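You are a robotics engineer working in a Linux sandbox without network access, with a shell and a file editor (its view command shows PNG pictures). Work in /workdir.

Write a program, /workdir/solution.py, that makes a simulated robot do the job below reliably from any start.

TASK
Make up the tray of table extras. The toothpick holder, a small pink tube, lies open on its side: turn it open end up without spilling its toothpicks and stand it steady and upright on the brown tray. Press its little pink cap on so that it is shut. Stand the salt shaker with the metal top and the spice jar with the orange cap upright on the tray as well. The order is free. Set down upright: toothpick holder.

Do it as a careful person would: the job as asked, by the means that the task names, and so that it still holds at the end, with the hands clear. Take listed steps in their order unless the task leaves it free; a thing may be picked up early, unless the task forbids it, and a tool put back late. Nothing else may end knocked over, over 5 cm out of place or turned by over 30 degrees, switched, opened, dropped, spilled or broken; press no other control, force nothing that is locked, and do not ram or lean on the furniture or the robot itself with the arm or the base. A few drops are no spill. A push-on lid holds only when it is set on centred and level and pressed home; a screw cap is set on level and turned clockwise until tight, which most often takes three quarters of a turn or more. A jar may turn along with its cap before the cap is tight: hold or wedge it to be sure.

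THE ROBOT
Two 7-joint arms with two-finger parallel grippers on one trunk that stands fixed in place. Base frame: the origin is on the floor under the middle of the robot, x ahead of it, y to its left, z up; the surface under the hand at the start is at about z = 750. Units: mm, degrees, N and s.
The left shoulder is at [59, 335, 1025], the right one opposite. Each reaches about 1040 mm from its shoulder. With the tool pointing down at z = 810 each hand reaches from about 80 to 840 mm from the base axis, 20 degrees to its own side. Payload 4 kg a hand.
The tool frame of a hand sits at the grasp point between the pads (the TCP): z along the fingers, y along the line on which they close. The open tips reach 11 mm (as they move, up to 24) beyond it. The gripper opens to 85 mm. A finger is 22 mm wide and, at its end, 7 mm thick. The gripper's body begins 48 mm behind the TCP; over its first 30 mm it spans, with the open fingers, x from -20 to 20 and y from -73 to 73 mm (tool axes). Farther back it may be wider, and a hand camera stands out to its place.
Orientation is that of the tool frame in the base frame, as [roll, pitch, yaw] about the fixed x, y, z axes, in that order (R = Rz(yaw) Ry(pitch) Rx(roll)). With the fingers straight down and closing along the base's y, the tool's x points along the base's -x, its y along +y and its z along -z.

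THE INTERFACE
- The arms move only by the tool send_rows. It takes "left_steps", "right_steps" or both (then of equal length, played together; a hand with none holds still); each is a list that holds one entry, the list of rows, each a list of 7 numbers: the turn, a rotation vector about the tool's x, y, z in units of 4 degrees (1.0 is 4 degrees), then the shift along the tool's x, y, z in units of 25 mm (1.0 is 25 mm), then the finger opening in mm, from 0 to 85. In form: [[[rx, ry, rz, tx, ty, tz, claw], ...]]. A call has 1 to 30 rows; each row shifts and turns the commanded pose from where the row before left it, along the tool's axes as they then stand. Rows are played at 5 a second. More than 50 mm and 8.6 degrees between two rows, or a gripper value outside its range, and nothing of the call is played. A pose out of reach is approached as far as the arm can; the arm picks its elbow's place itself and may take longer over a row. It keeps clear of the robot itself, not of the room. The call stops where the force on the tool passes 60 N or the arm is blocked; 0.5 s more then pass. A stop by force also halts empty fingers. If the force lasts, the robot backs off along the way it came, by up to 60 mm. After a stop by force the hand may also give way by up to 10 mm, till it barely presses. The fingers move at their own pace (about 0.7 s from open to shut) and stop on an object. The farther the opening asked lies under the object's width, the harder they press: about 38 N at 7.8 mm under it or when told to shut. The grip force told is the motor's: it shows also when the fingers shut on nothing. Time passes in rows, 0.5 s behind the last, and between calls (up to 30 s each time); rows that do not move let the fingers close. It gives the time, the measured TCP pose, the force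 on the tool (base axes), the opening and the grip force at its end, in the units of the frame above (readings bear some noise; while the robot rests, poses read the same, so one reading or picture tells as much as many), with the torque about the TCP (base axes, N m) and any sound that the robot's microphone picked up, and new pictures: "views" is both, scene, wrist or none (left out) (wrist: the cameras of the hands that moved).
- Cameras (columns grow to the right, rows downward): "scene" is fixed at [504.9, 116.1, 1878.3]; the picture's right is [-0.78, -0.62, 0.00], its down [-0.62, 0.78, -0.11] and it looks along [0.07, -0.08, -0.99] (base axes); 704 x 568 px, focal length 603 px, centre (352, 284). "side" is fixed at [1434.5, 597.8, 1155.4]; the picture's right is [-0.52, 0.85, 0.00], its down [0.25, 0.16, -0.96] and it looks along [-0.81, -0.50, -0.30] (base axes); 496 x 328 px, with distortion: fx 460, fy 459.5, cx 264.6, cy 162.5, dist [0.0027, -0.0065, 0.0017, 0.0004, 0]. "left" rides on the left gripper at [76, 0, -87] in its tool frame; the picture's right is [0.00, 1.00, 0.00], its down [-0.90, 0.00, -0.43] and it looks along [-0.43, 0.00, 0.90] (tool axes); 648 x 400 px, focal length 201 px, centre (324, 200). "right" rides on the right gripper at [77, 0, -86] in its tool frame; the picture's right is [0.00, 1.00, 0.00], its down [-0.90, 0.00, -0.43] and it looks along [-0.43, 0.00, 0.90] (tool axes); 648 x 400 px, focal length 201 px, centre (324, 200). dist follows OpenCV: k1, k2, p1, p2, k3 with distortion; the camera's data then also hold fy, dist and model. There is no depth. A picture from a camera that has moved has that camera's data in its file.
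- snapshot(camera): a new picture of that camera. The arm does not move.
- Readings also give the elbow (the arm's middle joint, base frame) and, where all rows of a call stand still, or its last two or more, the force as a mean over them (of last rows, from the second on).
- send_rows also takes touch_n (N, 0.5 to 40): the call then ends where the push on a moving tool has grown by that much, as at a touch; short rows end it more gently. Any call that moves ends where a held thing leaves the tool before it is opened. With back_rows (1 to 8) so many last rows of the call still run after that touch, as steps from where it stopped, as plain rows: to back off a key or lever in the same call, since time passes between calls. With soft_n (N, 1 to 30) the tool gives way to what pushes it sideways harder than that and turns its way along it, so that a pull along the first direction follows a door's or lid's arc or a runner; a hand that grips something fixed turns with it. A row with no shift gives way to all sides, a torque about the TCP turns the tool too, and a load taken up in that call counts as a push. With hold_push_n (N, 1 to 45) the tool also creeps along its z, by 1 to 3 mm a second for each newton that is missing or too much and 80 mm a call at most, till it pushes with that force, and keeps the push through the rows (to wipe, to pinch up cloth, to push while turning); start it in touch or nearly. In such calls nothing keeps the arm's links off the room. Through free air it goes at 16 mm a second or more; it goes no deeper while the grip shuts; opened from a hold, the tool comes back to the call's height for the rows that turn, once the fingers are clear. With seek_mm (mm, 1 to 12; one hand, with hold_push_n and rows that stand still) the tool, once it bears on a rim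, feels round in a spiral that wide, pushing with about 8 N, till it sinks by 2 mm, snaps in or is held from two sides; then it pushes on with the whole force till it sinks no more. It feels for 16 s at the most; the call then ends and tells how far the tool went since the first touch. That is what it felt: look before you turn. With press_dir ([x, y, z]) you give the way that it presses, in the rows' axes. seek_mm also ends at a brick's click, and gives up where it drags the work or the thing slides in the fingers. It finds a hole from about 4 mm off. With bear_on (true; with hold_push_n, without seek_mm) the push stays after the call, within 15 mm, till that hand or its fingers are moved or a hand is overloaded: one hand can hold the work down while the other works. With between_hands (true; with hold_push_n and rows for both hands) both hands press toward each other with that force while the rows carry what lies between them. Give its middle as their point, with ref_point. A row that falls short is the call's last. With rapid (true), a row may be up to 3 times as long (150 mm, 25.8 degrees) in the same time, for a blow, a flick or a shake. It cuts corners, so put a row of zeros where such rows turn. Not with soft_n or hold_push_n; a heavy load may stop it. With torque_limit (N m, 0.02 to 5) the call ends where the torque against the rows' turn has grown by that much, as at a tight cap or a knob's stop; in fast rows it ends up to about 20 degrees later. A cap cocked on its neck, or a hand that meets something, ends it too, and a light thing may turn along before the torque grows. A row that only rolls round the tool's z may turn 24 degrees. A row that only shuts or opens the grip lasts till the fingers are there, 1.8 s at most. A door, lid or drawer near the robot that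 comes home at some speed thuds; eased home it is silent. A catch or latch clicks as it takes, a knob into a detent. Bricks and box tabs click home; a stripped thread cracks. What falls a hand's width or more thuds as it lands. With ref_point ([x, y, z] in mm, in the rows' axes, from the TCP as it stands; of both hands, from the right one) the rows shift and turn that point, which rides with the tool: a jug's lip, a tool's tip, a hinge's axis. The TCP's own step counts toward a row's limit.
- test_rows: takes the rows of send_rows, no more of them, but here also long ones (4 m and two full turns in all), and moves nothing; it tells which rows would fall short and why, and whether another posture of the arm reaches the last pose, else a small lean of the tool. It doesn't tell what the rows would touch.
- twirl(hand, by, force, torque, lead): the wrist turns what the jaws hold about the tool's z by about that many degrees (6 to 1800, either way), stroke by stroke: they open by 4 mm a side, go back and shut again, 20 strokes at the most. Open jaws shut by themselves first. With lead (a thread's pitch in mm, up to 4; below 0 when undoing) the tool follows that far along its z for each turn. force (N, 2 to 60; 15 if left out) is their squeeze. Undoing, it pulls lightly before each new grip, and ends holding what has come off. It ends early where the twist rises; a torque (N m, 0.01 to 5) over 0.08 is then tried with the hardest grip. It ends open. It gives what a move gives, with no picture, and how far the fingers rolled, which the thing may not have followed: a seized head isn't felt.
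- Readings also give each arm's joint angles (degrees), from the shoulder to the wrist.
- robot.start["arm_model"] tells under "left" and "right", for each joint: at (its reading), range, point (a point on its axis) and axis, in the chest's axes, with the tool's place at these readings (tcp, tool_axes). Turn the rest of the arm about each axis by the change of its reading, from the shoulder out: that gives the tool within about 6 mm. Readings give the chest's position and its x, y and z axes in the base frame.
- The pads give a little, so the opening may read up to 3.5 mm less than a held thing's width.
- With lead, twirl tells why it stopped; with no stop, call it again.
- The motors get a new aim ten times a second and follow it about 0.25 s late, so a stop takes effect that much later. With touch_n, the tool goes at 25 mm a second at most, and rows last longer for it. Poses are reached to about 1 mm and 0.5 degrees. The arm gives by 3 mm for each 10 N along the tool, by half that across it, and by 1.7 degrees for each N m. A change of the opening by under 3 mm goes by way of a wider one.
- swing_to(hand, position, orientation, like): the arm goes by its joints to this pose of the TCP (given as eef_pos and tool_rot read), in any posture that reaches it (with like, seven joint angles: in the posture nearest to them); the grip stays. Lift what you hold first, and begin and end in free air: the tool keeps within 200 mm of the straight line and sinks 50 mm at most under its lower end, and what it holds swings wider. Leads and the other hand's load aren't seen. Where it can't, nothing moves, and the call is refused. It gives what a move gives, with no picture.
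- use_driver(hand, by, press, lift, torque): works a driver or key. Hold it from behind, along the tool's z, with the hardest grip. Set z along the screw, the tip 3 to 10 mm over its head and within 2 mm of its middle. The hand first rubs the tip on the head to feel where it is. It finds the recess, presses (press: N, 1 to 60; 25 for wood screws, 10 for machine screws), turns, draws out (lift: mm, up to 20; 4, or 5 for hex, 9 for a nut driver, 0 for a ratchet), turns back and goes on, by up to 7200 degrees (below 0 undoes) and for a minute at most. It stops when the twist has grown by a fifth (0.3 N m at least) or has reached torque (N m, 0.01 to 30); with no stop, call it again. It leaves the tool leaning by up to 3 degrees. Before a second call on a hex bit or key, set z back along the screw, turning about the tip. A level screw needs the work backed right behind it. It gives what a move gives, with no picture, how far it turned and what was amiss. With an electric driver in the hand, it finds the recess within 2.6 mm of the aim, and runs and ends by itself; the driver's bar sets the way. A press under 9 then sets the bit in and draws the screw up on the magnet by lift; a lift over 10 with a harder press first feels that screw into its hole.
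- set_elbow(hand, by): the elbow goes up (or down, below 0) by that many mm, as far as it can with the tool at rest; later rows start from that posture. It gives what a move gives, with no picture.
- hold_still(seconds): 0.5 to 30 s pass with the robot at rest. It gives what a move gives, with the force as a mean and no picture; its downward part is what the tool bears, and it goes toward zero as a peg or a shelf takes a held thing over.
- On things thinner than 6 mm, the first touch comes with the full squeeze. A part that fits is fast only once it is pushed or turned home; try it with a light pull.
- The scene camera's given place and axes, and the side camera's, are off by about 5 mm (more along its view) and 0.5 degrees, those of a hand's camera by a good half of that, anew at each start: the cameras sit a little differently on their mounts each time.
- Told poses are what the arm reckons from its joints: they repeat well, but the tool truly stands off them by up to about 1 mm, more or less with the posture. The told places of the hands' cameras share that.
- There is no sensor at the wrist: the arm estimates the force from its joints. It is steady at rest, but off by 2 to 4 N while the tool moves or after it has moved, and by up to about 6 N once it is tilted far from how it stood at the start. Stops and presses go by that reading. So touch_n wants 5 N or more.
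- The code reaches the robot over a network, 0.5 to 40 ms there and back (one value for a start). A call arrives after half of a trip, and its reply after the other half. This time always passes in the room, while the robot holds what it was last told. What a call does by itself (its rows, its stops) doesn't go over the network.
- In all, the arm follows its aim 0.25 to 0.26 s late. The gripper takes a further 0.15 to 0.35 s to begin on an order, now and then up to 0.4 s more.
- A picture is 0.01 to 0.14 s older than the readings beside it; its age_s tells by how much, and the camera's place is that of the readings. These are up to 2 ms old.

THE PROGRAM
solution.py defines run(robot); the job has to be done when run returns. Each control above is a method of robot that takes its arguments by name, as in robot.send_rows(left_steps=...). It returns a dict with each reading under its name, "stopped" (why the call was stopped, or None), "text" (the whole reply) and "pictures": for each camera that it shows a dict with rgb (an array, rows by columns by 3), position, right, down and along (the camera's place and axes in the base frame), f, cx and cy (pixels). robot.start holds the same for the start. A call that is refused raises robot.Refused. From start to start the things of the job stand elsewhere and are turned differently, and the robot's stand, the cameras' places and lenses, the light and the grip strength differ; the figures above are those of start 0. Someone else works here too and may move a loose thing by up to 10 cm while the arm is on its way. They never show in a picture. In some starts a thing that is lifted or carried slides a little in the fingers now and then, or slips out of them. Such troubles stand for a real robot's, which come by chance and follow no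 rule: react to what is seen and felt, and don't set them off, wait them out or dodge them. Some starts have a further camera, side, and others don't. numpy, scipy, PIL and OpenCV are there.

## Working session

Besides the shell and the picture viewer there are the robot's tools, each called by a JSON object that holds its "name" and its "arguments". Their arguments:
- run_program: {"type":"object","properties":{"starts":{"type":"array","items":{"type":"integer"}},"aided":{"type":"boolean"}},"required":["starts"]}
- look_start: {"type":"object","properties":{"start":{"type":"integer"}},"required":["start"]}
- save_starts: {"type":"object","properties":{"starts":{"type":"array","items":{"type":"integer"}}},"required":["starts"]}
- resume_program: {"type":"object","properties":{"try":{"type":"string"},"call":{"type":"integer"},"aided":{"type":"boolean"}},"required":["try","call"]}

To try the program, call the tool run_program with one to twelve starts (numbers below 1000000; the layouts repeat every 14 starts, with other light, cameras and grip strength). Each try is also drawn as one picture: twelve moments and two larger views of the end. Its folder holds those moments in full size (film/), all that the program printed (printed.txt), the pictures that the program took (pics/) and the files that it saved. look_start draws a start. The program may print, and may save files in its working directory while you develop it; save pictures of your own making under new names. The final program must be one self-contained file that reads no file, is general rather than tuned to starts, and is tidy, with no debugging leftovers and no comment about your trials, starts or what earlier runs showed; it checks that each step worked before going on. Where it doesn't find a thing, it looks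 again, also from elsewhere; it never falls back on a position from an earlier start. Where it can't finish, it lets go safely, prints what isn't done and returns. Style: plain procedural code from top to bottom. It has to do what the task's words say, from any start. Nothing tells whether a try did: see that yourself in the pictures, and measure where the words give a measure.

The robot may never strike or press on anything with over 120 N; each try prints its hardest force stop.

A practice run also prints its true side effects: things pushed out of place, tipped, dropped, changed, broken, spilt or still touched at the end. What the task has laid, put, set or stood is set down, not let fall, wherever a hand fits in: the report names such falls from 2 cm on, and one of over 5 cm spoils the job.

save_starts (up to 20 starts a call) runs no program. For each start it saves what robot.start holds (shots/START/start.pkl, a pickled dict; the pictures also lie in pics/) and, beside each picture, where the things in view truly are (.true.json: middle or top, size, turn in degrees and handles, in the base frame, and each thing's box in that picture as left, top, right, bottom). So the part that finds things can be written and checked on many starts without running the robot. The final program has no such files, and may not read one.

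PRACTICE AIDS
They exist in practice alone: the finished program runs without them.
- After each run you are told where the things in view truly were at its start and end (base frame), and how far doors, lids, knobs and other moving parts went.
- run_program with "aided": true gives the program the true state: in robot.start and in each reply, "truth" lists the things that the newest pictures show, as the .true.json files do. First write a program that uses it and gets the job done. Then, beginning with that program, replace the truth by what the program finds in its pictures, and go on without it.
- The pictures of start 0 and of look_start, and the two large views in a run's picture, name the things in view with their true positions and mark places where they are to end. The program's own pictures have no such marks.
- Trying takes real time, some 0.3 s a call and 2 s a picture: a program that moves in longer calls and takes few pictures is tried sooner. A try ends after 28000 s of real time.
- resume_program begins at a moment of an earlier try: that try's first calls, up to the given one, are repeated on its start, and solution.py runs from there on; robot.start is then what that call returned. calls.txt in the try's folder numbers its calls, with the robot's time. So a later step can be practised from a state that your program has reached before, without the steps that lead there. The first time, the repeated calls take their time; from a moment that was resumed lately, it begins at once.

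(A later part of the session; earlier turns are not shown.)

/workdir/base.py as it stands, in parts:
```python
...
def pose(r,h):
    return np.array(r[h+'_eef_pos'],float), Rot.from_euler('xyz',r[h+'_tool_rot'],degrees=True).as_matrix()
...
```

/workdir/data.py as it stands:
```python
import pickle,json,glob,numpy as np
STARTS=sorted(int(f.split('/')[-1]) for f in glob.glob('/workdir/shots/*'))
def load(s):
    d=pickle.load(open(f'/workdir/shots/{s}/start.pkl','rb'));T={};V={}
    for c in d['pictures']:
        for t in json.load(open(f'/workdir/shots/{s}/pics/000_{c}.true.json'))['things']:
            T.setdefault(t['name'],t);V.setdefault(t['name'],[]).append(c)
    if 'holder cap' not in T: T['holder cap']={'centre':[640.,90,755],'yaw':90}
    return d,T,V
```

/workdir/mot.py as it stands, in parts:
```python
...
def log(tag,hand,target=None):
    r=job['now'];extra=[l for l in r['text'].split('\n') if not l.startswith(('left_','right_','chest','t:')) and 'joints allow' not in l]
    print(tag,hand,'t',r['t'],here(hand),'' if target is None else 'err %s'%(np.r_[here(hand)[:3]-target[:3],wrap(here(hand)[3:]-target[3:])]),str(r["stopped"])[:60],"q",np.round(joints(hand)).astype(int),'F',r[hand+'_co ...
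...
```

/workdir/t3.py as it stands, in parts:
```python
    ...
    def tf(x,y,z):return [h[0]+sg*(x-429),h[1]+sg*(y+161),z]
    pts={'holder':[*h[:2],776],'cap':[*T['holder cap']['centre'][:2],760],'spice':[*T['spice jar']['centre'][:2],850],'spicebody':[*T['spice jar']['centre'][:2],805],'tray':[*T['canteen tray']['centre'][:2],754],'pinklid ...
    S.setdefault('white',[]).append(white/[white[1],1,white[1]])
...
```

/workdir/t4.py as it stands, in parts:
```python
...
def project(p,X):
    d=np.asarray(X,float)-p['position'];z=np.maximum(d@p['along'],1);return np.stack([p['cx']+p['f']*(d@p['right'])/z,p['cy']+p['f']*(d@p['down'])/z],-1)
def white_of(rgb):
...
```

View /workdir/v/m.png

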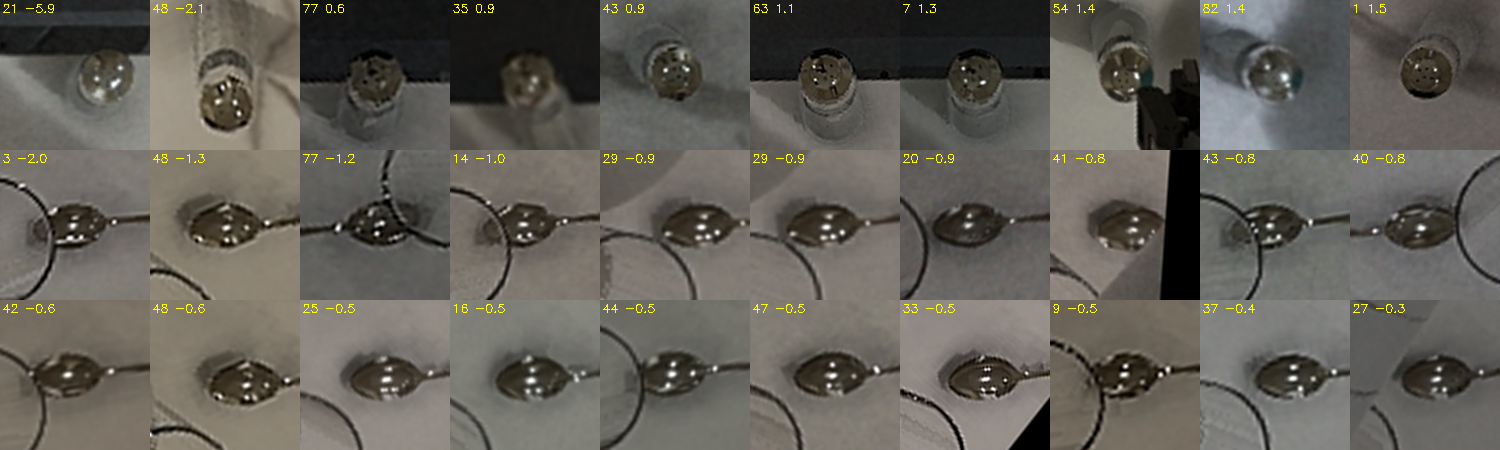

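```bash
cd /workdir; mkdir -p src; cat > src/a_head.py <<'E'
"""Make up the tray of table extras.

The salt shaker and the spice jar are stood on the tray.  The toothpick holder is laid on the tray,
gripped again at a slant and turned open end up, and its cap is pressed on.

Lengths are in mm and angles in degrees.  A pose is (x, y, z, yaw, lean): the fingers close along a
level line, the hand camera is on the side that yaw points to, and lean tips the fingers from straight
down toward that side.  A thing is a dict: "at" (x, y), "lying", and "heading", which for a lying
thing points from its top to its foot.
"""
import itertools

import cv2
import numpy as np
from scipy.optimize import least_squares
from scipy.spatial.transform import Rotation

SALT, SPICE, HOLDER, CAP = "salt shaker", "spice jar", "toothpick holder", "holder cap"
HANDS = ("left", "right")

TABLE, TRAY_FLOOR, TRAY_RIM = 750.0, 754.0, 772.0
TRAY_HALF = np.array([215.0, 160.0])
LENGTH = {SALT: 88.0, SPICE: 100.0, HOLDER: 62.0, CAP: 11.0}
RADIUS = {SALT: 21.0, SPICE: 21.5, HOLDER: 14.5, CAP: 14.5}
# Rings (height over the foot, half width) round the part of each thing that has its telltale colour.
RINGS = {SPICE: [(84, 21.3), (99, 21.3), (100, 20)],
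         HOLDER: [(0, 13.7), (1.5, 14.5), (62, 14.5)],
         CAP: [(3, 14.5), (8, 14.5), (10, 13), (11, 9)]}
DOME_HEIGHT, DOME_RADIUS = 78.0, 16.0
WORKSPACE = np.array([[130.0, -620.0], [1130.0, 620.0]])

job = {}


# ---------------------------------------------------------------- geometry

def wrap(angle, period=360):
    return (np.asarray(angle) + period / 2) % period - period / 2


def toward(angle):
    """Level unit vector(s) at this bearing."""
    return np.stack([np.cos(np.radians(angle)), np.sin(np.radians(angle))], -1)


def bearing(vector):
    return np.degrees(np.arctan2(vector[..., 1], vector[..., 0]))


def size_of(vector):
    return np.linalg.norm(vector, axis=-1)


def axes_of(pose):
    """The tool's axes, as columns, at the pose(s)."""
    yaw, lean = np.radians(pose[..., 3]), np.radians(pose[..., 4])
    c, s, cl, sl = np.cos(yaw), np.sin(yaw), np.cos(lean), np.sin(lean)
    return np.stack([np.stack([c * cl, s * cl, sl], -1), np.stack([s, -c, 0 * c], -1),
                     np.stack([c * sl, s * sl, -cl], -1)], -1)


def inside_tray(point):
    """How far the point(s) lie inside the tray's outer edge; below 0 when outside."""
    tray = job["tray"]
    offset = np.asarray(point)[..., :2] - tray["at"]
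    over = np.abs(offset @ toward([tray["heading"], tray["heading"] + 90]).T) - (TRAY_HALF - 35)
    return 35 - size_of(np.maximum(over, 0)) - np.minimum(over.max(-1), 0)


def ground_at(point):
    return np.where(inside_tray(point) > 0, TRAY_FLOOR, TABLE) if "tray" in job else TABLE


def in_workspace(point):
    return bool(np.all(point[:2] > WORKSPACE[0]) and np.all(point[:2] < WORKSPACE[1]))


def placed(name, thing, local):
    """Base-frame places of points given in a thing's own frame, whose z runs from its foot to its top."""
    ahead, aside = np.pad(toward([thing["heading"], thing["heading"] + 90]), ((0, 0), (0, 1)))
    up = np.array([0.0, 0.0, 1.0])
    origin = np.array([*thing["at"], ground_at(thing["at"]) + thing.get("rise", 0)])
    if thing["lying"]:
        return origin + up * RADIUS[name] + ahead * LENGTH[name] / 2 + local @ np.array([up, aside, -ahead])
    return origin + local @ np.array([ahead, aside, up])


def ring_points(rings, square):
    """Points on circles, or on squares with rounded corners."""
    unit = toward(np.arange(0, 360, 7.5))
    if square:
        unit = unit / (np.abs(unit) ** 3.6).sum(1, keepdims=True) ** (1 / 3.6)
    return np.vstack([np.column_stack([unit * half, np.full(len(unit), height)]) for height, half in rings])


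E
cat > src/b_see.py <<'E'
# ---------------------------------------------------------------- pictures

def developed(camera, picture):
    """The picture with its camera's colour cast and known offset taken out."""
    image = picture["rgb"].astype(np.float32) / 255
    if camera not in job["white"]:
        hsv = cv2.cvtColor(image, cv2.COLOR_RGB2HSV)
        grey = (hsv[..., 1] < 0.3) & (hsv[..., 2] > np.percentile(hsv[..., 2], 40))
        job["white"][camera] = np.median(image[grey], 0)
    position = np.array(picture["position"], float) + (job["scene offset"] if camera == "scene" else 0)
    return dict(picture, camera=camera, position=position, image=image * 0.5 / job["white"][camera])


def project(picture, points):
    offset = points - picture["position"]
    depth = np.maximum(offset @ picture["along"], 1)
    return np.stack([picture["cx"] + picture["f"] * (offset @ picture["right"]) / depth,
                     picture["cy"] + picture["f"] * (offset @ picture["down"]) / depth], -1)


def back_project(picture, pixels, height):
    """Where the rays through the pixel(s) meet this height."""
    slopes = (pixels - [picture["cx"], picture["cy"]]) / picture["f"]
    rays = picture["along"] + slopes @ np.array([picture["right"], picture["down"]])
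    reach = (height - picture["position"][2]) / np.minimum(rays[..., 2:], -1e-3)
    return (picture["position"] + rays * reach)[..., :2]


def sample(picture, image, points):
    """The image's values at a two-dimensional array of points, and which of them are in view."""
    pixels = project(picture, points).astype(np.float32)
    in_view = np.all((pixels > 3) & (pixels < np.array(image.shape[1::-1]) - 4), -1)
    return cv2.remap(image, pixels, None, cv2.INTER_LINEAR, borderMode=cv2.BORDER_REPLICATE), in_view


def level_grid(low, high, height, step):
    x, y = np.meshgrid(np.arange(low[0], high[0], step), np.arange(low[1], high[1], step), indexing="ij")
    return np.stack([x, y, np.full_like(x, height)], -1)


def disc(radius):
    return cv2.getStructuringElement(cv2.MORPH_ELLIPSE, (2 * int(radius) + 1,) * 2)


def colour_mask(image, colour):
    hue, saturation, value = cv2.split(cv2.cvtColor(image, cv2.COLOR_RGB2HSV))
    if colour == "pink":
        excess = (image[..., 0] + image[..., 2] - 2 * image[..., 1]) / (image.sum(-1) + 0.08)
        mask = (excess > 0.16) & (hue > 300) & (hue < 358)
    elif colour == "orange":
        mask = (hue > 8) & (hue < 27.5) & (saturation > 0.55) & (value > 0.15)
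    else:
        mask = (hue > 5) & (hue < 38) & (saturation > 0.15) & (saturation < 0.6) & (value > 0.07) & (value < 0.4)
    return mask.astype(np.uint8)


def outlines(picture, colour):
    """Convex outlines, in pixels, of the patches of this colour."""
    fine = cv2.resize(cv2.GaussianBlur(picture["image"], (0, 0), 0.6), None, fx=3, fy=3)
    mask = cv2.morphologyEx(colour_mask(fine, colour), cv2.MORPH_OPEN, disc(2 if colour == "pink" else 7))
    contours = cv2.findContours(mask, cv2.RETR_EXTERNAL, cv2.CHAIN_APPROX_SIMPLE)[0]
    return [(cv2.convexHull(c)[:, 0] - 1) / 3 for c in contours if cv2.contourArea(c) > 400]


def fit_outline(name, guess, views, free_height=False):
    """Move a thing till its silhouette matches the outline in each (picture, outline); "misfit" is what remains."""
    local = ring_points(RINGS[name], square=name != SPICE)
    normals = toward(np.arange(0, 360, 15)).T
    start = np.array([*guess["at"], guess["heading"], guess.get("rise", 0), 0.0])

    def moved(values):
        return dict(guess, at=values[:2], heading=values[2], rise=values[3])

    def gaps(values):
        points = placed(name, moved(values), local)
        found = []
        for picture, outline in views:
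            scale = (points.mean(0) - picture["position"]) @ picture["along"] / picture["f"]
            gap = (outline @ normals).max(0) - (project(picture, points) @ normals).max(0)
            found.append((gap - values[4]) * scale)
        return np.concatenate([*found, (values - start)[2:] * [0.003, 0.05 if free_height else 5, 1]])

    fit = least_squares(gaps, start, loss="soft_l1", f_scale=0.7, max_nfev=25)
    return dict(moved(fit.x), misfit=np.sqrt(np.mean(fit.fun ** 2)), view=views[0])


def coloured_things(picture, name):
    """All patches in the picture that have the colour and the shape of this thing."""
    found = []
    for outline in outlines(picture, "orange" if name == SPICE else "pink"):
        fits = []
        for lying in (False,) if name == CAP else (False, True):
            middle = np.mean([height for height, _ in RINGS[name]])
            patch = back_project(picture, outline, TABLE + (RADIUS[name] if lying else middle))
            centre, sides, angle = cv2.minAreaRect(patch.astype(np.float32))
            if not (in_workspace(np.array(centre)) and 14 < min(sides) and 24 < max(sides) < 150):
                continue
            for heading in angle + np.arange(0, 360 if name == SPICE else 180, 90) if lying else (0, 45):
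                at = centre + lying * (middle - LENGTH[name] / 2) * toward(heading)
                fits.append(fit_outline(name, dict(at=at, heading=heading, lying=lying), [(picture, outline)]))
        best = min(fits, key=lambda fit: fit["misfit"], default=None)
        if best and best["misfit"] < 2.2:
            found.append(best)
    return found


def domes(picture, low, high):
    """Places that look like the salt shaker's top: a glinting, colourless disc of its size at its height."""
    step = 1.5
    grid = level_grid(low, high, TABLE + DOME_HEIGHT, step)
    blur = 0.45 * picture["f"] * step / (picture["position"][2] - TABLE - DOME_HEIGHT)
    view, in_view = sample(picture, cv2.GaussianBlur(picture["image"], (0, 0), max(blur, 0.3)), grid)
    colours, shade = np.log(view + 0.05), np.log(view.mean(-1) + 0.05)
    slope = np.stack(np.gradient(cv2.GaussianBlur(shade, (0, 0), 0.8)), -1)

    def over_disc(values):
        return cv2.filter2D(values, -1, disc(11 / step) / disc(11 / step).sum())

    rims = []
    for out in toward(np.arange(0, 360, 15)).astype(np.float32):
        edge = np.abs(slope @ out) - np.abs(slope @ np.float32([-out[1], out[0]]))
        shifts = [-np.round(out * (DOME_RADIUS + extra) / step).astype(int) for extra in (-1.5, 0, 1.5)]
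        rims.append(np.max([np.roll(edge, shift, (0, 1)) for shift in shifts], 0))
    rims = np.array(rims)
    rim = cv2.GaussianBlur(np.clip(rims / 0.1, -0.5, 1).mean(0), (0, 0), 0.7)
    glint = cv2.dilate(shade - cv2.medianBlur(shade, 5), disc(9 / step))
    grain = over_disc(np.abs(shade - cv2.GaussianBlur(shade, (0, 0), 1.5)))
    tint = (np.abs(over_disc(colours[..., 0] - colours[..., 1]) - 0.05)
            + np.abs(over_disc(colours[..., 1] - colours[..., 2]) - 0.13))
    score = (rim + 0.3 * np.minimum(glint / 0.5, 1) + 0.3 * np.minimum(grain / 0.06, 1) - tint
             - 0.3 * np.maximum(np.abs(over_disc(shade) - np.log(0.28)) - 0.3, 0)) * in_view
    peaks = np.argwhere((score == cv2.dilate(score, disc(20 / step))) & (score > 0.7))
    found = [dict(at=grid[i, j, :2], heading=0.0, lying=False, misfit=1.6 - score[i, j]) for i, j in peaks]
    return sorted(found, key=lambda thing: thing["misfit"])


def find_tray(picture):
    """The tray as the rectangle of its size that is most brown inside and least brown around, or None."""
    step = 5.0
    grid = level_grid(WORKSPACE[0] - 200, WORKSPACE[1] + 200, TRAY_RIM - 4, step)
    brown = colour_mask(cv2.GaussianBlur(picture["image"], (0, 0), 2), "brown").astype(np.float32)
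    view, in_view = sample(picture, brown, grid)
    view = (view - 0.4) * in_view
    cells = level_grid((-300, -300), (301, 301), 0, step)[..., :2]
    best = dict(score=0.0)
    for heading in np.arange(0, 180, 2.0):
        over = (np.abs(cells @ toward([heading, heading + 90]).T) - TRAY_HALF).max(-1)
        kernel = (over < 0) * (1 + 2.0 * (over > -30)) - 3.0 * ((over >= 0) & (over < 30))
        scores = cv2.filter2D(view, -1, kernel / (0.6 * kernel[kernel > 0].sum() - 0.4 * kernel[kernel < 0].sum()))
        index = np.unravel_index(scores.argmax(), scores.shape)
        if scores[index] > best["score"]:
            best = dict(at=grid[index][:2], heading=heading, score=scores[index])
    return best if best["score"] > 0.35 else None


E
cat > t7.py <<'E'
from data import *;import time,sys
exec(open('src/a_head.py').read()+open('src/b_see.py').read())
np.set_printoptions(precision=1,suppress=True,linewidth=170)
def one(s):
    d,T,V=load(s);job.clear();job.update(white={});job['scene offset']=np.zeros(3)
    P={c:developed(c,d['pictures'][c]) for c in('scene','left','right')};o={};t0=time.time()
    tr=find_tray(P['scene']);line=f'{s} '
    if tr: job['tray']=tr;o['tray']=[*(tr['at']-T['canteen tray']['centre'][:2]),float(wrap(tr['heading']-T['canteen tray']['yaw'],180)),tr['score']]
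    offs=[];bad=[]
    for n in(HOLDER,CAP,SPICE,SALT):
        c=np.array(T[n]['centre'][:2]);F={k:coloured_things(P[k],n) for k in P} if n!=SALT else {'scene':domes(P['scene'],*WORKSPACE)}
        for k,f in F.items():
            g=[t for t in f if size_of(t['at']-c)<35]
            if g:
                o[n,k=='scene']=[size_of(g[0]['at']-c),g[0]['misfit']]
                if g[0]['lying']!=(n==HOLDER): bad.append((n,k,'lying?'))
                if n==HOLDER:o['hh',k=='scene']=[abs(wrap(g[0]['heading']-45,180))]
                if n==CAP:o['ch',k=='scene']=[abs(wrap(g[0]['heading'],90))]
            elif k=='scene': bad.append((n,'missed'))
            w=[t for t in f if size_of(t['at']-c)>=35]
            if n==SALT:
                if w:o['saltfalse']=[w[0]['misfit']]
                if g and w and w[0]['misfit']<g[0]['misfit']+.05: bad.append((n,'rank',w[0]['at'],round(w[0]['misfit'],2),round(g[0]['misfit'],2)))
            else: bad+=[(n,k,'false',t['at'],round(t['misfit'],1),t['lying']) for t in w]
            if k!='scene':
                offs+=[a['at']-b['at'] for a in f for b in F['scene'] if size_of(a['at']-b['at'])<35 and size_of(a['at']-P[k]['position'][:2])<1.2*(P[k]['position'][2]-TABLE)]
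    off=np.median(offs,0) if offs else np.zeros(2)
    if tr:o['trayerr']=[size_of(np.array(o['tray'][:2])),size_of(o['tray'][:2]+off),len(offs)]
    else: bad.append('no tray')
    o['time']=[time.time()-t0]
    return s,o,bad
from multiprocessing import Pool
cv2.setNumThreads(1)
A={}
for s,o,bad in Pool(2).map(one,STARTS):
    if bad:print(s,*[str(b).replace('np.float64','').replace('np.float32','').replace('array','') for b in bad])
    for k,v in o.items():A.setdefault(k,[]).append(v)
np.set_printoptions(precision=2)
for k,v in A.items():print(k,len(v),*np.percentile(v,[0,50,90,100],0).T)
E
time OMP_NUM_THREADS=1 python3 t7.py
```

```text
0 ('toothpick holder', 'scene', 'false', ([ 645.6, -131.8]), (2.1), False) ('toothpick holder', 'left', 'false', ([1012.7,  441.8]), (2.1), True)
3 ('spice jar', 'missed') ('spice jar', 'left', 'false', ([956.2, 245.5]), (1.8), True) ('salt shaker', 'rank', ([616. , 542.5]), (0.19), (0.18))
4 ('spice jar', 'left', 'false', ([1054.4,  -18.9]), (1.2), True) ('spice jar', 'right', 'false', ([986.5,  49.9]), (1.2), True)
5 ('toothpick holder', 'left', 'false', ([970.2, 388.1]), (2.0), True) ('spice jar', 'left', 'false', ([1046.4,  181.3]), (2.0), True)
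6 ('toothpick holder', 'left', 'false', ([913.5, 434.7]), (2.0), True)
7 ('toothpick holder', 'scene', 'false', ([637. ,  86.6]), (1.1), False)
8 ('toothpick holder', 'scene', 'false', ([ 613.4, -140.4]), (1.8), False)
9 ('toothpick holder', 'scene', 'false', ([571.2, -86.3]), (2.0), False) ('spice jar', 'right', 'false', ([1128.3,  133.5]), (0.9), True)
10 ('toothpick holder', 'scene', 'false', ([ 654.6, -144.2]), (1.9), False) ('toothpick holder', 'left', 'false', ([1023.5,  428.7]), (1.7), True)
11 ('toothpick holder', 'missed')
13 ('toothpick holder', 'left', 'false', ([913.2, 388.9]), (2.0), True) ('spice jar', 'left', 'false', ([1047.7,  194.7]), (1.3), True)
14 ('toothpick holder', 'scene', 'false', ([ 671.6, -142.1]), (1.9), False)
15 ('toothpick holder', 'scene', 'false', ([ 604.6, -134. ]), (0.9), False)
16 ('spice jar', 'left', 'false', ([1102.4,  235.3]), (1.3), True)
17 ('spice jar', 'left', 'false', ([941.9, 274.4]), (1.2), True)
18 ('toothpick holder', 'scene', 'false', ([610.7, -85.1]), (1.4), False)
19 ('spice jar', 'left', 'false', ([992.4, 148.7]), (1.9), True)
20 ('spice jar', 'left', 'false', ([996.9, 212.9]), (1.7), True)
22 ('toothpick holder', 'scene', 'false', ([ 624.9, -141.6]), (1.9), False) ('spice jar', 'right', 'false', ([1151.6,  -34.2]), (0.9), True)
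24 ('toothpick holder', 'scene', 'false', ([ 648.4, -120.6]), (1.0), False)
25 ('spice jar', 'left', 'false', ([1010.5,  220.6]), (1.6), True)
29 ('toothpick holder', 'scene', 'false', ([ 607.8, -143.9]), (1.4), False)
30 ('toothpick holder', 'left', 'false', ([970.4, 439.3]), (2.0), True)
31 ('spice jar', 'left', 'false', ([951.6, 243.5]), (1.0), True) ('spice jar', 'right', 'false', ([944.6, 391.2]), (1.6), True)
32 ('spice jar', 'right', 'false', ([1047.4,   95.3]), (1.7), True)
34 ('toothpick holder', 'scene', 'false', ([ 554.4, -132.9]), (2.1), False)
35 ('toothpick holder', 'scene', 'false', ([643.8,  98.1]), (2.1), False)
36 ('toothpick holder', 'scene', 'false', ([ 598.7, -135.1]), (2.0), False)
37 ('toothpick holder', 'scene', 'false', ([551.3, -83.7]), (1.7), False)
38 ('toothpick holder', 'scene', 'false', ([ 646.2, -139.2]), (1.0), False)
42 ('toothpick holder', 'scene', 'false', ([ 656.1, -126.7]), (1.9), False) ('toothpick holder', 'left', 'false', ([1017.2,  436.4]), (2.1), True)
43 ('toothpick holder', 'scene', 'false', ([ 622., -142.]), (1.8), False) ('spice jar', 'right', 'false', ([1108.7,  -39.4]), (0.9), True) ('salt shaker', 'rank', ([662.5, 545.5]), (0.26), (0.24))
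46 ('toothpick holder', 'scene', 'false', ([617.7, -85.2]), (2.0), False)
47 ('toothpick holder', 'scene', 'false', ([ 613.9, -177.8]), (1.6), False)
48 ('spice jar', 'left', 'false', ([1011.8,  221.5]), (1.7), True)
50 ('toothpick holder', 'scene', 'false', ([ 610.8, -144. ]), (2.2), False)
52 ('holder cap', 'left', 'false', ([1031.7,  453.7]), (2.1), False)
53 ('toothpick holder', 'scene', 'false', ([ 606., -187.]), (2.2), False)
63 ('toothpick holder', 'scene', 'false', ([631.1,  98.8]), (1.1), False)
77 ('toothpick holder', 'scene', 'false', ([636.5,  87.9]), (0.9), False)
82 ('holder cap', 'scene', 'false', ([ 421.8, -520.8]), (2.2), False)
tray 60 [-11.   0.   5.  12.] [-13.  -2.   6.  16.] [-2.  0.  1.  2.] [0.64 0.83 0.92 0.94]
('toothpick holder', True) 59 [ 0.64  7.35 12.73 20.88] [0.22 0.45 0.7  1.25]
('hh', True) 59 [0.   0.42 1.13 6.4 ]
('toothpick holder', False) 59 [ 0.68  4.05  6.57 14.67] [0.32 0.56 0.71 2.12]
('hh', False) 59 [0.01 0.29 1.38 3.91]
('holder cap', True) 60 [ 0.67  7.32 12.56 18.72] [0.17 0.24 0.32 1.75]
('ch', True) 60 [0.01 1.14 3.11 6.17]
('holder cap', False) 60 [0.64 3.38 6.05 9.14] [0.15 0.27 0.36 0.46]
('ch', False) 60 [0.06 1.62 2.83 4.51]
('spice jar', True) 59 [ 2.14  7.67 13.69 17.38] [0.32 0.77 1.03 1.67]
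('salt shaker', True) 60 [ 0.71  7.83 12.16 16.28] [0.02 0.11 0.22 0.35]
saltfalse 60 [0.19 0.44 0.57 0.64]
trayerr 60 [ 1.41  6.56 12.58 18.36] [0.33 4.63 7.92 9.56] [1. 4. 4. 5.]
time 60 [1.46 1.94 2.09 2.2 ]
('spice jar', False) 13 [ 1.5  10.93 22.26 28.98] [0.89 1.42 1.62 2.09]
real	1m3.196s
user	1m45.120s
sys	0m12.059s
```

```bash
cd /workdir; ls; echo ------; cat src/a_head.py; echo ------; cat src/b_see.py
```

```text
base.py
crops.py
data.py
e1.py
e2.py
e3.py
e4.py
e5.py
kin.py
mont.py
mot.py
pics
pr.sh
runs
shots
solution.py
src
start0
summ.py
t1.py
t2.py
t3.py
t4.py
t5.py
t6.py
t7.py
v
------
"""Make up the tray of table extras.

The salt shaker and the spice jar are stood on the tray.  The toothpick holder is laid on the tray,
gripped again at a slant and turned open end up, and its cap is pressed on.

Lengths are in mm and angles in degrees.  A pose is (x, y, z, yaw, lean): the fingers close along a
level line, the hand camera is on the side that yaw points to, and lean tips the fingers from straight
down toward that side.  A thing is a dict: "at" (x, y), "lying", and "heading", which for a lying
thing points from its top to its foot.
"""
import itertools

import cv2
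import numpy as np
from scipy.optimize import least_squares
from scipy.spatial.transform import Rotation

SALT, SPICE, HOLDER, CAP = "salt shaker", "spice jar", "toothpick holder", "holder cap"
HANDS = ("left", "right")

TABLE, TRAY_FLOOR, TRAY_RIM = 750.0, 754.0, 772.0
TRAY_HALF = np.array([215.0, 160.0])
LENGTH = {SALT: 88.0, SPICE: 100.0, HOLDER: 62.0, CAP: 11.0}
RADIUS = {SALT: 21.0, SPICE: 21.5, HOLDER: 14.5, CAP: 14.5}
# Rings (height over the foot, half width) round the part of each thing that has its telltale colour.
RINGS = {SPICE: [(84, 21.3), (99, 21.3), (100, 20)],
         HOLDER: [(0, 13.7), (1.5, 14.5), (62, 14.5)],
         CAP: [(3, 14.5), (8, 14.5), (10, 13), (11, 9)]}
DOME_HEIGHT, DOME_RADIUS = 78.0, 16.0
WORKSPACE = np.array([[130.0, -620.0], [1130.0, 620.0]])

job = {}


# ---------------------------------------------------------------- geometry

def wrap(angle, period=360):
    return (np.asarray(angle) + period / 2) % period - period / 2


def toward(angle):
    """Level unit vector(s) at this bearing."""
    return np.stack([np.cos(np.radians(angle)), np.sin(np.radians(angle))], -1)


def bearing(vector):
    return np.degrees(np.arctan2(vector[..., 1], vector[..., 0]))


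def size_of(vector):
    return np.linalg.norm(vector, axis=-1)


def axes_of(pose):
    """The tool's axes, as columns, at the pose(s)."""
    yaw, lean = np.radians(pose[..., 3]), np.radians(pose[..., 4])
    c, s, cl, sl = np.cos(yaw), np.sin(yaw), np.cos(lean), np.sin(lean)
    return np.stack([np.stack([c * cl, s * cl, sl], -1), np.stack([s, -c, 0 * c], -1),
                     np.stack([c * sl, s * sl, -cl], -1)], -1)


def inside_tray(point):
    """How far the point(s) lie inside the tray's outer edge; below 0 when outside."""
    tray = job["tray"]
    offset = np.asarray(point)[..., :2] - tray["at"]
    over = np.abs(offset @ toward([tray["heading"], tray["heading"] + 90]).T) - (TRAY_HALF - 35)
    return 35 - size_of(np.maximum(over, 0)) - np.minimum(over.max(-1), 0)


def ground_at(point):
    return np.where(inside_tray(point) > 0, TRAY_FLOOR, TABLE) if "tray" in job else TABLE


def in_workspace(point):
    return bool(np.all(point[:2] > WORKSPACE[0]) and np.all(point[:2] < WORKSPACE[1]))


def placed(name, thing, local):
    """Base-frame places of points given in a thing's own frame, whose z runs from its foot to its top."""
    ahead, aside = np.pad(toward([thing["heading"], thing["heading"] + 90]), ((0, 0), (0, 1)))
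    up = np.array([0.0, 0.0, 1.0])
    origin = np.array([*thing["at"], ground_at(thing["at"]) + thing.get("rise", 0)])
    if thing["lying"]:
        return origin + up * RADIUS[name] + ahead * LENGTH[name] / 2 + local @ np.array([up, aside, -ahead])
    return origin + local @ np.array([ahead, aside, up])


def ring_points(rings, square):
    """Points on circles, or on squares with rounded corners."""
    unit = toward(np.arange(0, 360, 7.5))
    if square:
        unit = unit / (np.abs(unit) ** 3.6).sum(1, keepdims=True) ** (1 / 3.6)
    return np.vstack([np.column_stack([unit * half, np.full(len(unit), height)]) for height, half in rings])


------
# ---------------------------------------------------------------- pictures

def developed(camera, picture):
    """The picture with its camera's colour cast and known offset taken out."""
    image = picture["rgb"].astype(np.float32) / 255
    if camera not in job["white"]:
        hsv = cv2.cvtColor(image, cv2.COLOR_RGB2HSV)
        grey = (hsv[..., 1] < 0.3) & (hsv[..., 2] > np.percentile(hsv[..., 2], 40))
        job["white"][camera] = np.median(image[grey], 0)
    position = np.array(picture["position"], float) + (job["scene offset"] if camera == "scene" else 0)
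    return dict(picture, camera=camera, position=position, image=image * 0.5 / job["white"][camera])


def project(picture, points):
    offset = points - picture["position"]
    depth = np.maximum(offset @ picture["along"], 1)
    return np.stack([picture["cx"] + picture["f"] * (offset @ picture["right"]) / depth,
                     picture["cy"] + picture["f"] * (offset @ picture["down"]) / depth], -1)


def back_project(picture, pixels, height):
    """Where the rays through the pixel(s) meet this height."""
    slopes = (pixels - [picture["cx"], picture["cy"]]) / picture["f"]
    rays = picture["along"] + slopes @ np.array([picture["right"], picture["down"]])
    reach = (height - picture["position"][2]) / np.minimum(rays[..., 2:], -1e-3)
    return (picture["position"] + rays * reach)[..., :2]


def sample(picture, image, points):
    """The image's values at a two-dimensional array of points, and which of them are in view."""
    pixels = project(picture, points).astype(np.float32)
    in_view = np.all((pixels > 3) & (pixels < np.array(image.shape[1::-1]) - 4), -1)
    return cv2.remap(image, pixels, None, cv2.INTER_LINEAR, borderMode=cv2.BORDER_REPLICATE), in_view


def level_grid(low, high, height, step):
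    x, y = np.meshgrid(np.arange(low[0], high[0], step), np.arange(low[1], high[1], step), indexing="ij")
    return np.stack([x, y, np.full_like(x, height)], -1)


def disc(radius):
    return cv2.getStructuringElement(cv2.MORPH_ELLIPSE, (2 * int(radius) + 1,) * 2)


def colour_mask(image, colour):
    hue, saturation, value = cv2.split(cv2.cvtColor(image, cv2.COLOR_RGB2HSV))
    if colour == "pink":
        excess = (image[..., 0] + image[..., 2] - 2 * image[..., 1]) / (image.sum(-1) + 0.08)
        mask = (excess > 0.16) & (hue > 300) & (hue < 358)
    elif colour == "orange":
        mask = (hue > 8) & (hue < 27.5) & (saturation > 0.55) & (value > 0.15)
    else:
        mask = (hue > 5) & (hue < 38) & (saturation > 0.15) & (saturation < 0.6) & (value > 0.07) & (value < 0.4)
    return mask.astype(np.uint8)


def outlines(picture, colour):
    """Convex outlines, in pixels, of the patches of this colour."""
    fine = cv2.resize(cv2.GaussianBlur(picture["image"], (0, 0), 0.6), None, fx=3, fy=3)
    mask = cv2.morphologyEx(colour_mask(fine, colour), cv2.MORPH_OPEN, disc(2 if colour == "pink" else 7))
    contours = cv2.findContours(mask, cv2.RETR_EXTERNAL, cv2.CHAIN_APPROX_SIMPLE)[0]
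    return [(cv2.convexHull(c)[:, 0] - 1) / 3 for c in contours if cv2.contourArea(c) > 400]


def fit_outline(name, guess, views, free_height=False):
    """Move a thing till its silhouette matches the outline in each (picture, outline); "misfit" is what remains."""
    local = ring_points(RINGS[name], square=name != SPICE)
    normals = toward(np.arange(0, 360, 15)).T
    start = np.array([*guess["at"], guess["heading"], guess.get("rise", 0), 0.0])

    def moved(values):
        return dict(guess, at=values[:2], heading=values[2], rise=values[3])

    def gaps(values):
        points = placed(name, moved(values), local)
        found = []
        for picture, outline in views:
            scale = (points.mean(0) - picture["position"]) @ picture["along"] / picture["f"]
            gap = (outline @ normals).max(0) - (project(picture, points) @ normals).max(0)
            found.append((gap - values[4]) * scale)
        return np.concatenate([*found, (values - start)[2:] * [0.003, 0.05 if free_height else 5, 1]])

    fit = least_squares(gaps, start, loss="soft_l1", f_scale=0.7, max_nfev=25)
    return dict(moved(fit.x), misfit=np.sqrt(np.mean(fit.fun ** 2)), view=views[0])


def coloured_things(picture, name):
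    """All patches in the picture that have the colour and the shape of this thing."""
    found = []
    for outline in outlines(picture, "orange" if name == SPICE else "pink"):
        fits = []
        for lying in (False,) if name == CAP else (False, True):
            middle = np.mean([height for height, _ in RINGS[name]])
            patch = back_project(picture, outline, TABLE + (RADIUS[name] if lying else middle))
            centre, sides, angle = cv2.minAreaRect(patch.astype(np.float32))
            if not (in_workspace(np.array(centre)) and 14 < min(sides) and 24 < max(sides) < 150):
                continue
            for heading in angle + np.arange(0, 360 if name == SPICE else 180, 90) if lying else (0, 45):
                at = centre + lying * (middle - LENGTH[name] / 2) * toward(heading)
                fits.append(fit_outline(name, dict(at=at, heading=heading, lying=lying), [(picture, outline)]))
        best = min(fits, key=lambda fit: fit["misfit"], default=None)
        if best and best["misfit"] < 2.2:
            found.append(best)
    return found


def domes(picture, low, high):
    """Places that look like the salt shaker's top: a glinting, colourless disc of its size at its height."""
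    step = 1.5
    grid = level_grid(low, high, TABLE + DOME_HEIGHT, step)
    blur = 0.45 * picture["f"] * step / (picture["position"][2] - TABLE - DOME_HEIGHT)
    view, in_view = sample(picture, cv2.GaussianBlur(picture["image"], (0, 0), max(blur, 0.3)), grid)
    colours, shade = np.log(view + 0.05), np.log(view.mean(-1) + 0.05)
    slope = np.stack(np.gradient(cv2.GaussianBlur(shade, (0, 0), 0.8)), -1)

    def over_disc(values):
        return cv2.filter2D(values, -1, disc(11 / step) / disc(11 / step).sum())

    rims = []
    for out in toward(np.arange(0, 360, 15)).astype(np.float32):
        edge = np.abs(slope @ out) - np.abs(slope @ np.float32([-out[1], out[0]]))
        shifts = [-np.round(out * (DOME_RADIUS + extra) / step).astype(int) for extra in (-1.5, 0, 1.5)]
        rims.append(np.max([np.roll(edge, shift, (0, 1)) for shift in shifts], 0))
    rims = np.array(rims)
    rim = cv2.GaussianBlur(np.clip(rims / 0.1, -0.5, 1).mean(0), (0, 0), 0.7)
    glint = cv2.dilate(shade - cv2.medianBlur(shade, 5), disc(9 / step))
    grain = over_disc(np.abs(shade - cv2.GaussianBlur(shade, (0, 0), 1.5)))
    tint = (np.abs(over_disc(colours[..., 0] - colours[..., 1]) - 0.05)
            + np.abs(over_disc(colours[..., 1] - colours[..., 2]) - 0.13))
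    score = (rim + 0.3 * np.minimum(glint / 0.5, 1) + 0.3 * np.minimum(grain / 0.06, 1) - tint
             - 0.3 * np.maximum(np.abs(over_disc(shade) - np.log(0.28)) - 0.3, 0)) * in_view
    peaks = np.argwhere((score == cv2.dilate(score, disc(20 / step))) & (score > 0.7))
    found = [dict(at=grid[i, j, :2], heading=0.0, lying=False, misfit=1.6 - score[i, j]) for i, j in peaks]
    return sorted(found, key=lambda thing: thing["misfit"])


def find_tray(picture):
    """The tray as the rectangle of its size that is most brown inside and least brown around, or None."""
    step = 5.0
    grid = level_grid(WORKSPACE[0] - 200, WORKSPACE[1] + 200, TRAY_RIM - 4, step)
    brown = colour_mask(cv2.GaussianBlur(picture["image"], (0, 0), 2), "brown").astype(np.float32)
    view, in_view = sample(picture, brown, grid)
    view = (view - 0.4) * in_view
    cells = level_grid((-300, -300), (301, 301), 0, step)[..., :2]
    best = dict(score=0.0)
    for heading in np.arange(0, 180, 2.0):
        over = (np.abs(cells @ toward([heading, heading + 90]).T) - TRAY_HALF).max(-1)
        kernel = (over < 0) * (1 + 2.0 * (over > -30)) - 3.0 * ((over >= 0) & (over < 30))
        scores = cv2.filter2D(view, -1, kernel / (0.6 * kernel[kernel > 0].sum() - 0.4 * kernel[kernel < 0].sum()))
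        index = np.unravel_index(scores.argmax(), scores.shape)
        if scores[index] > best["score"]:
            best = dict(at=grid[index][:2], heading=heading, score=scores[index])
    return best if best["score"] > 0.35 else None
```

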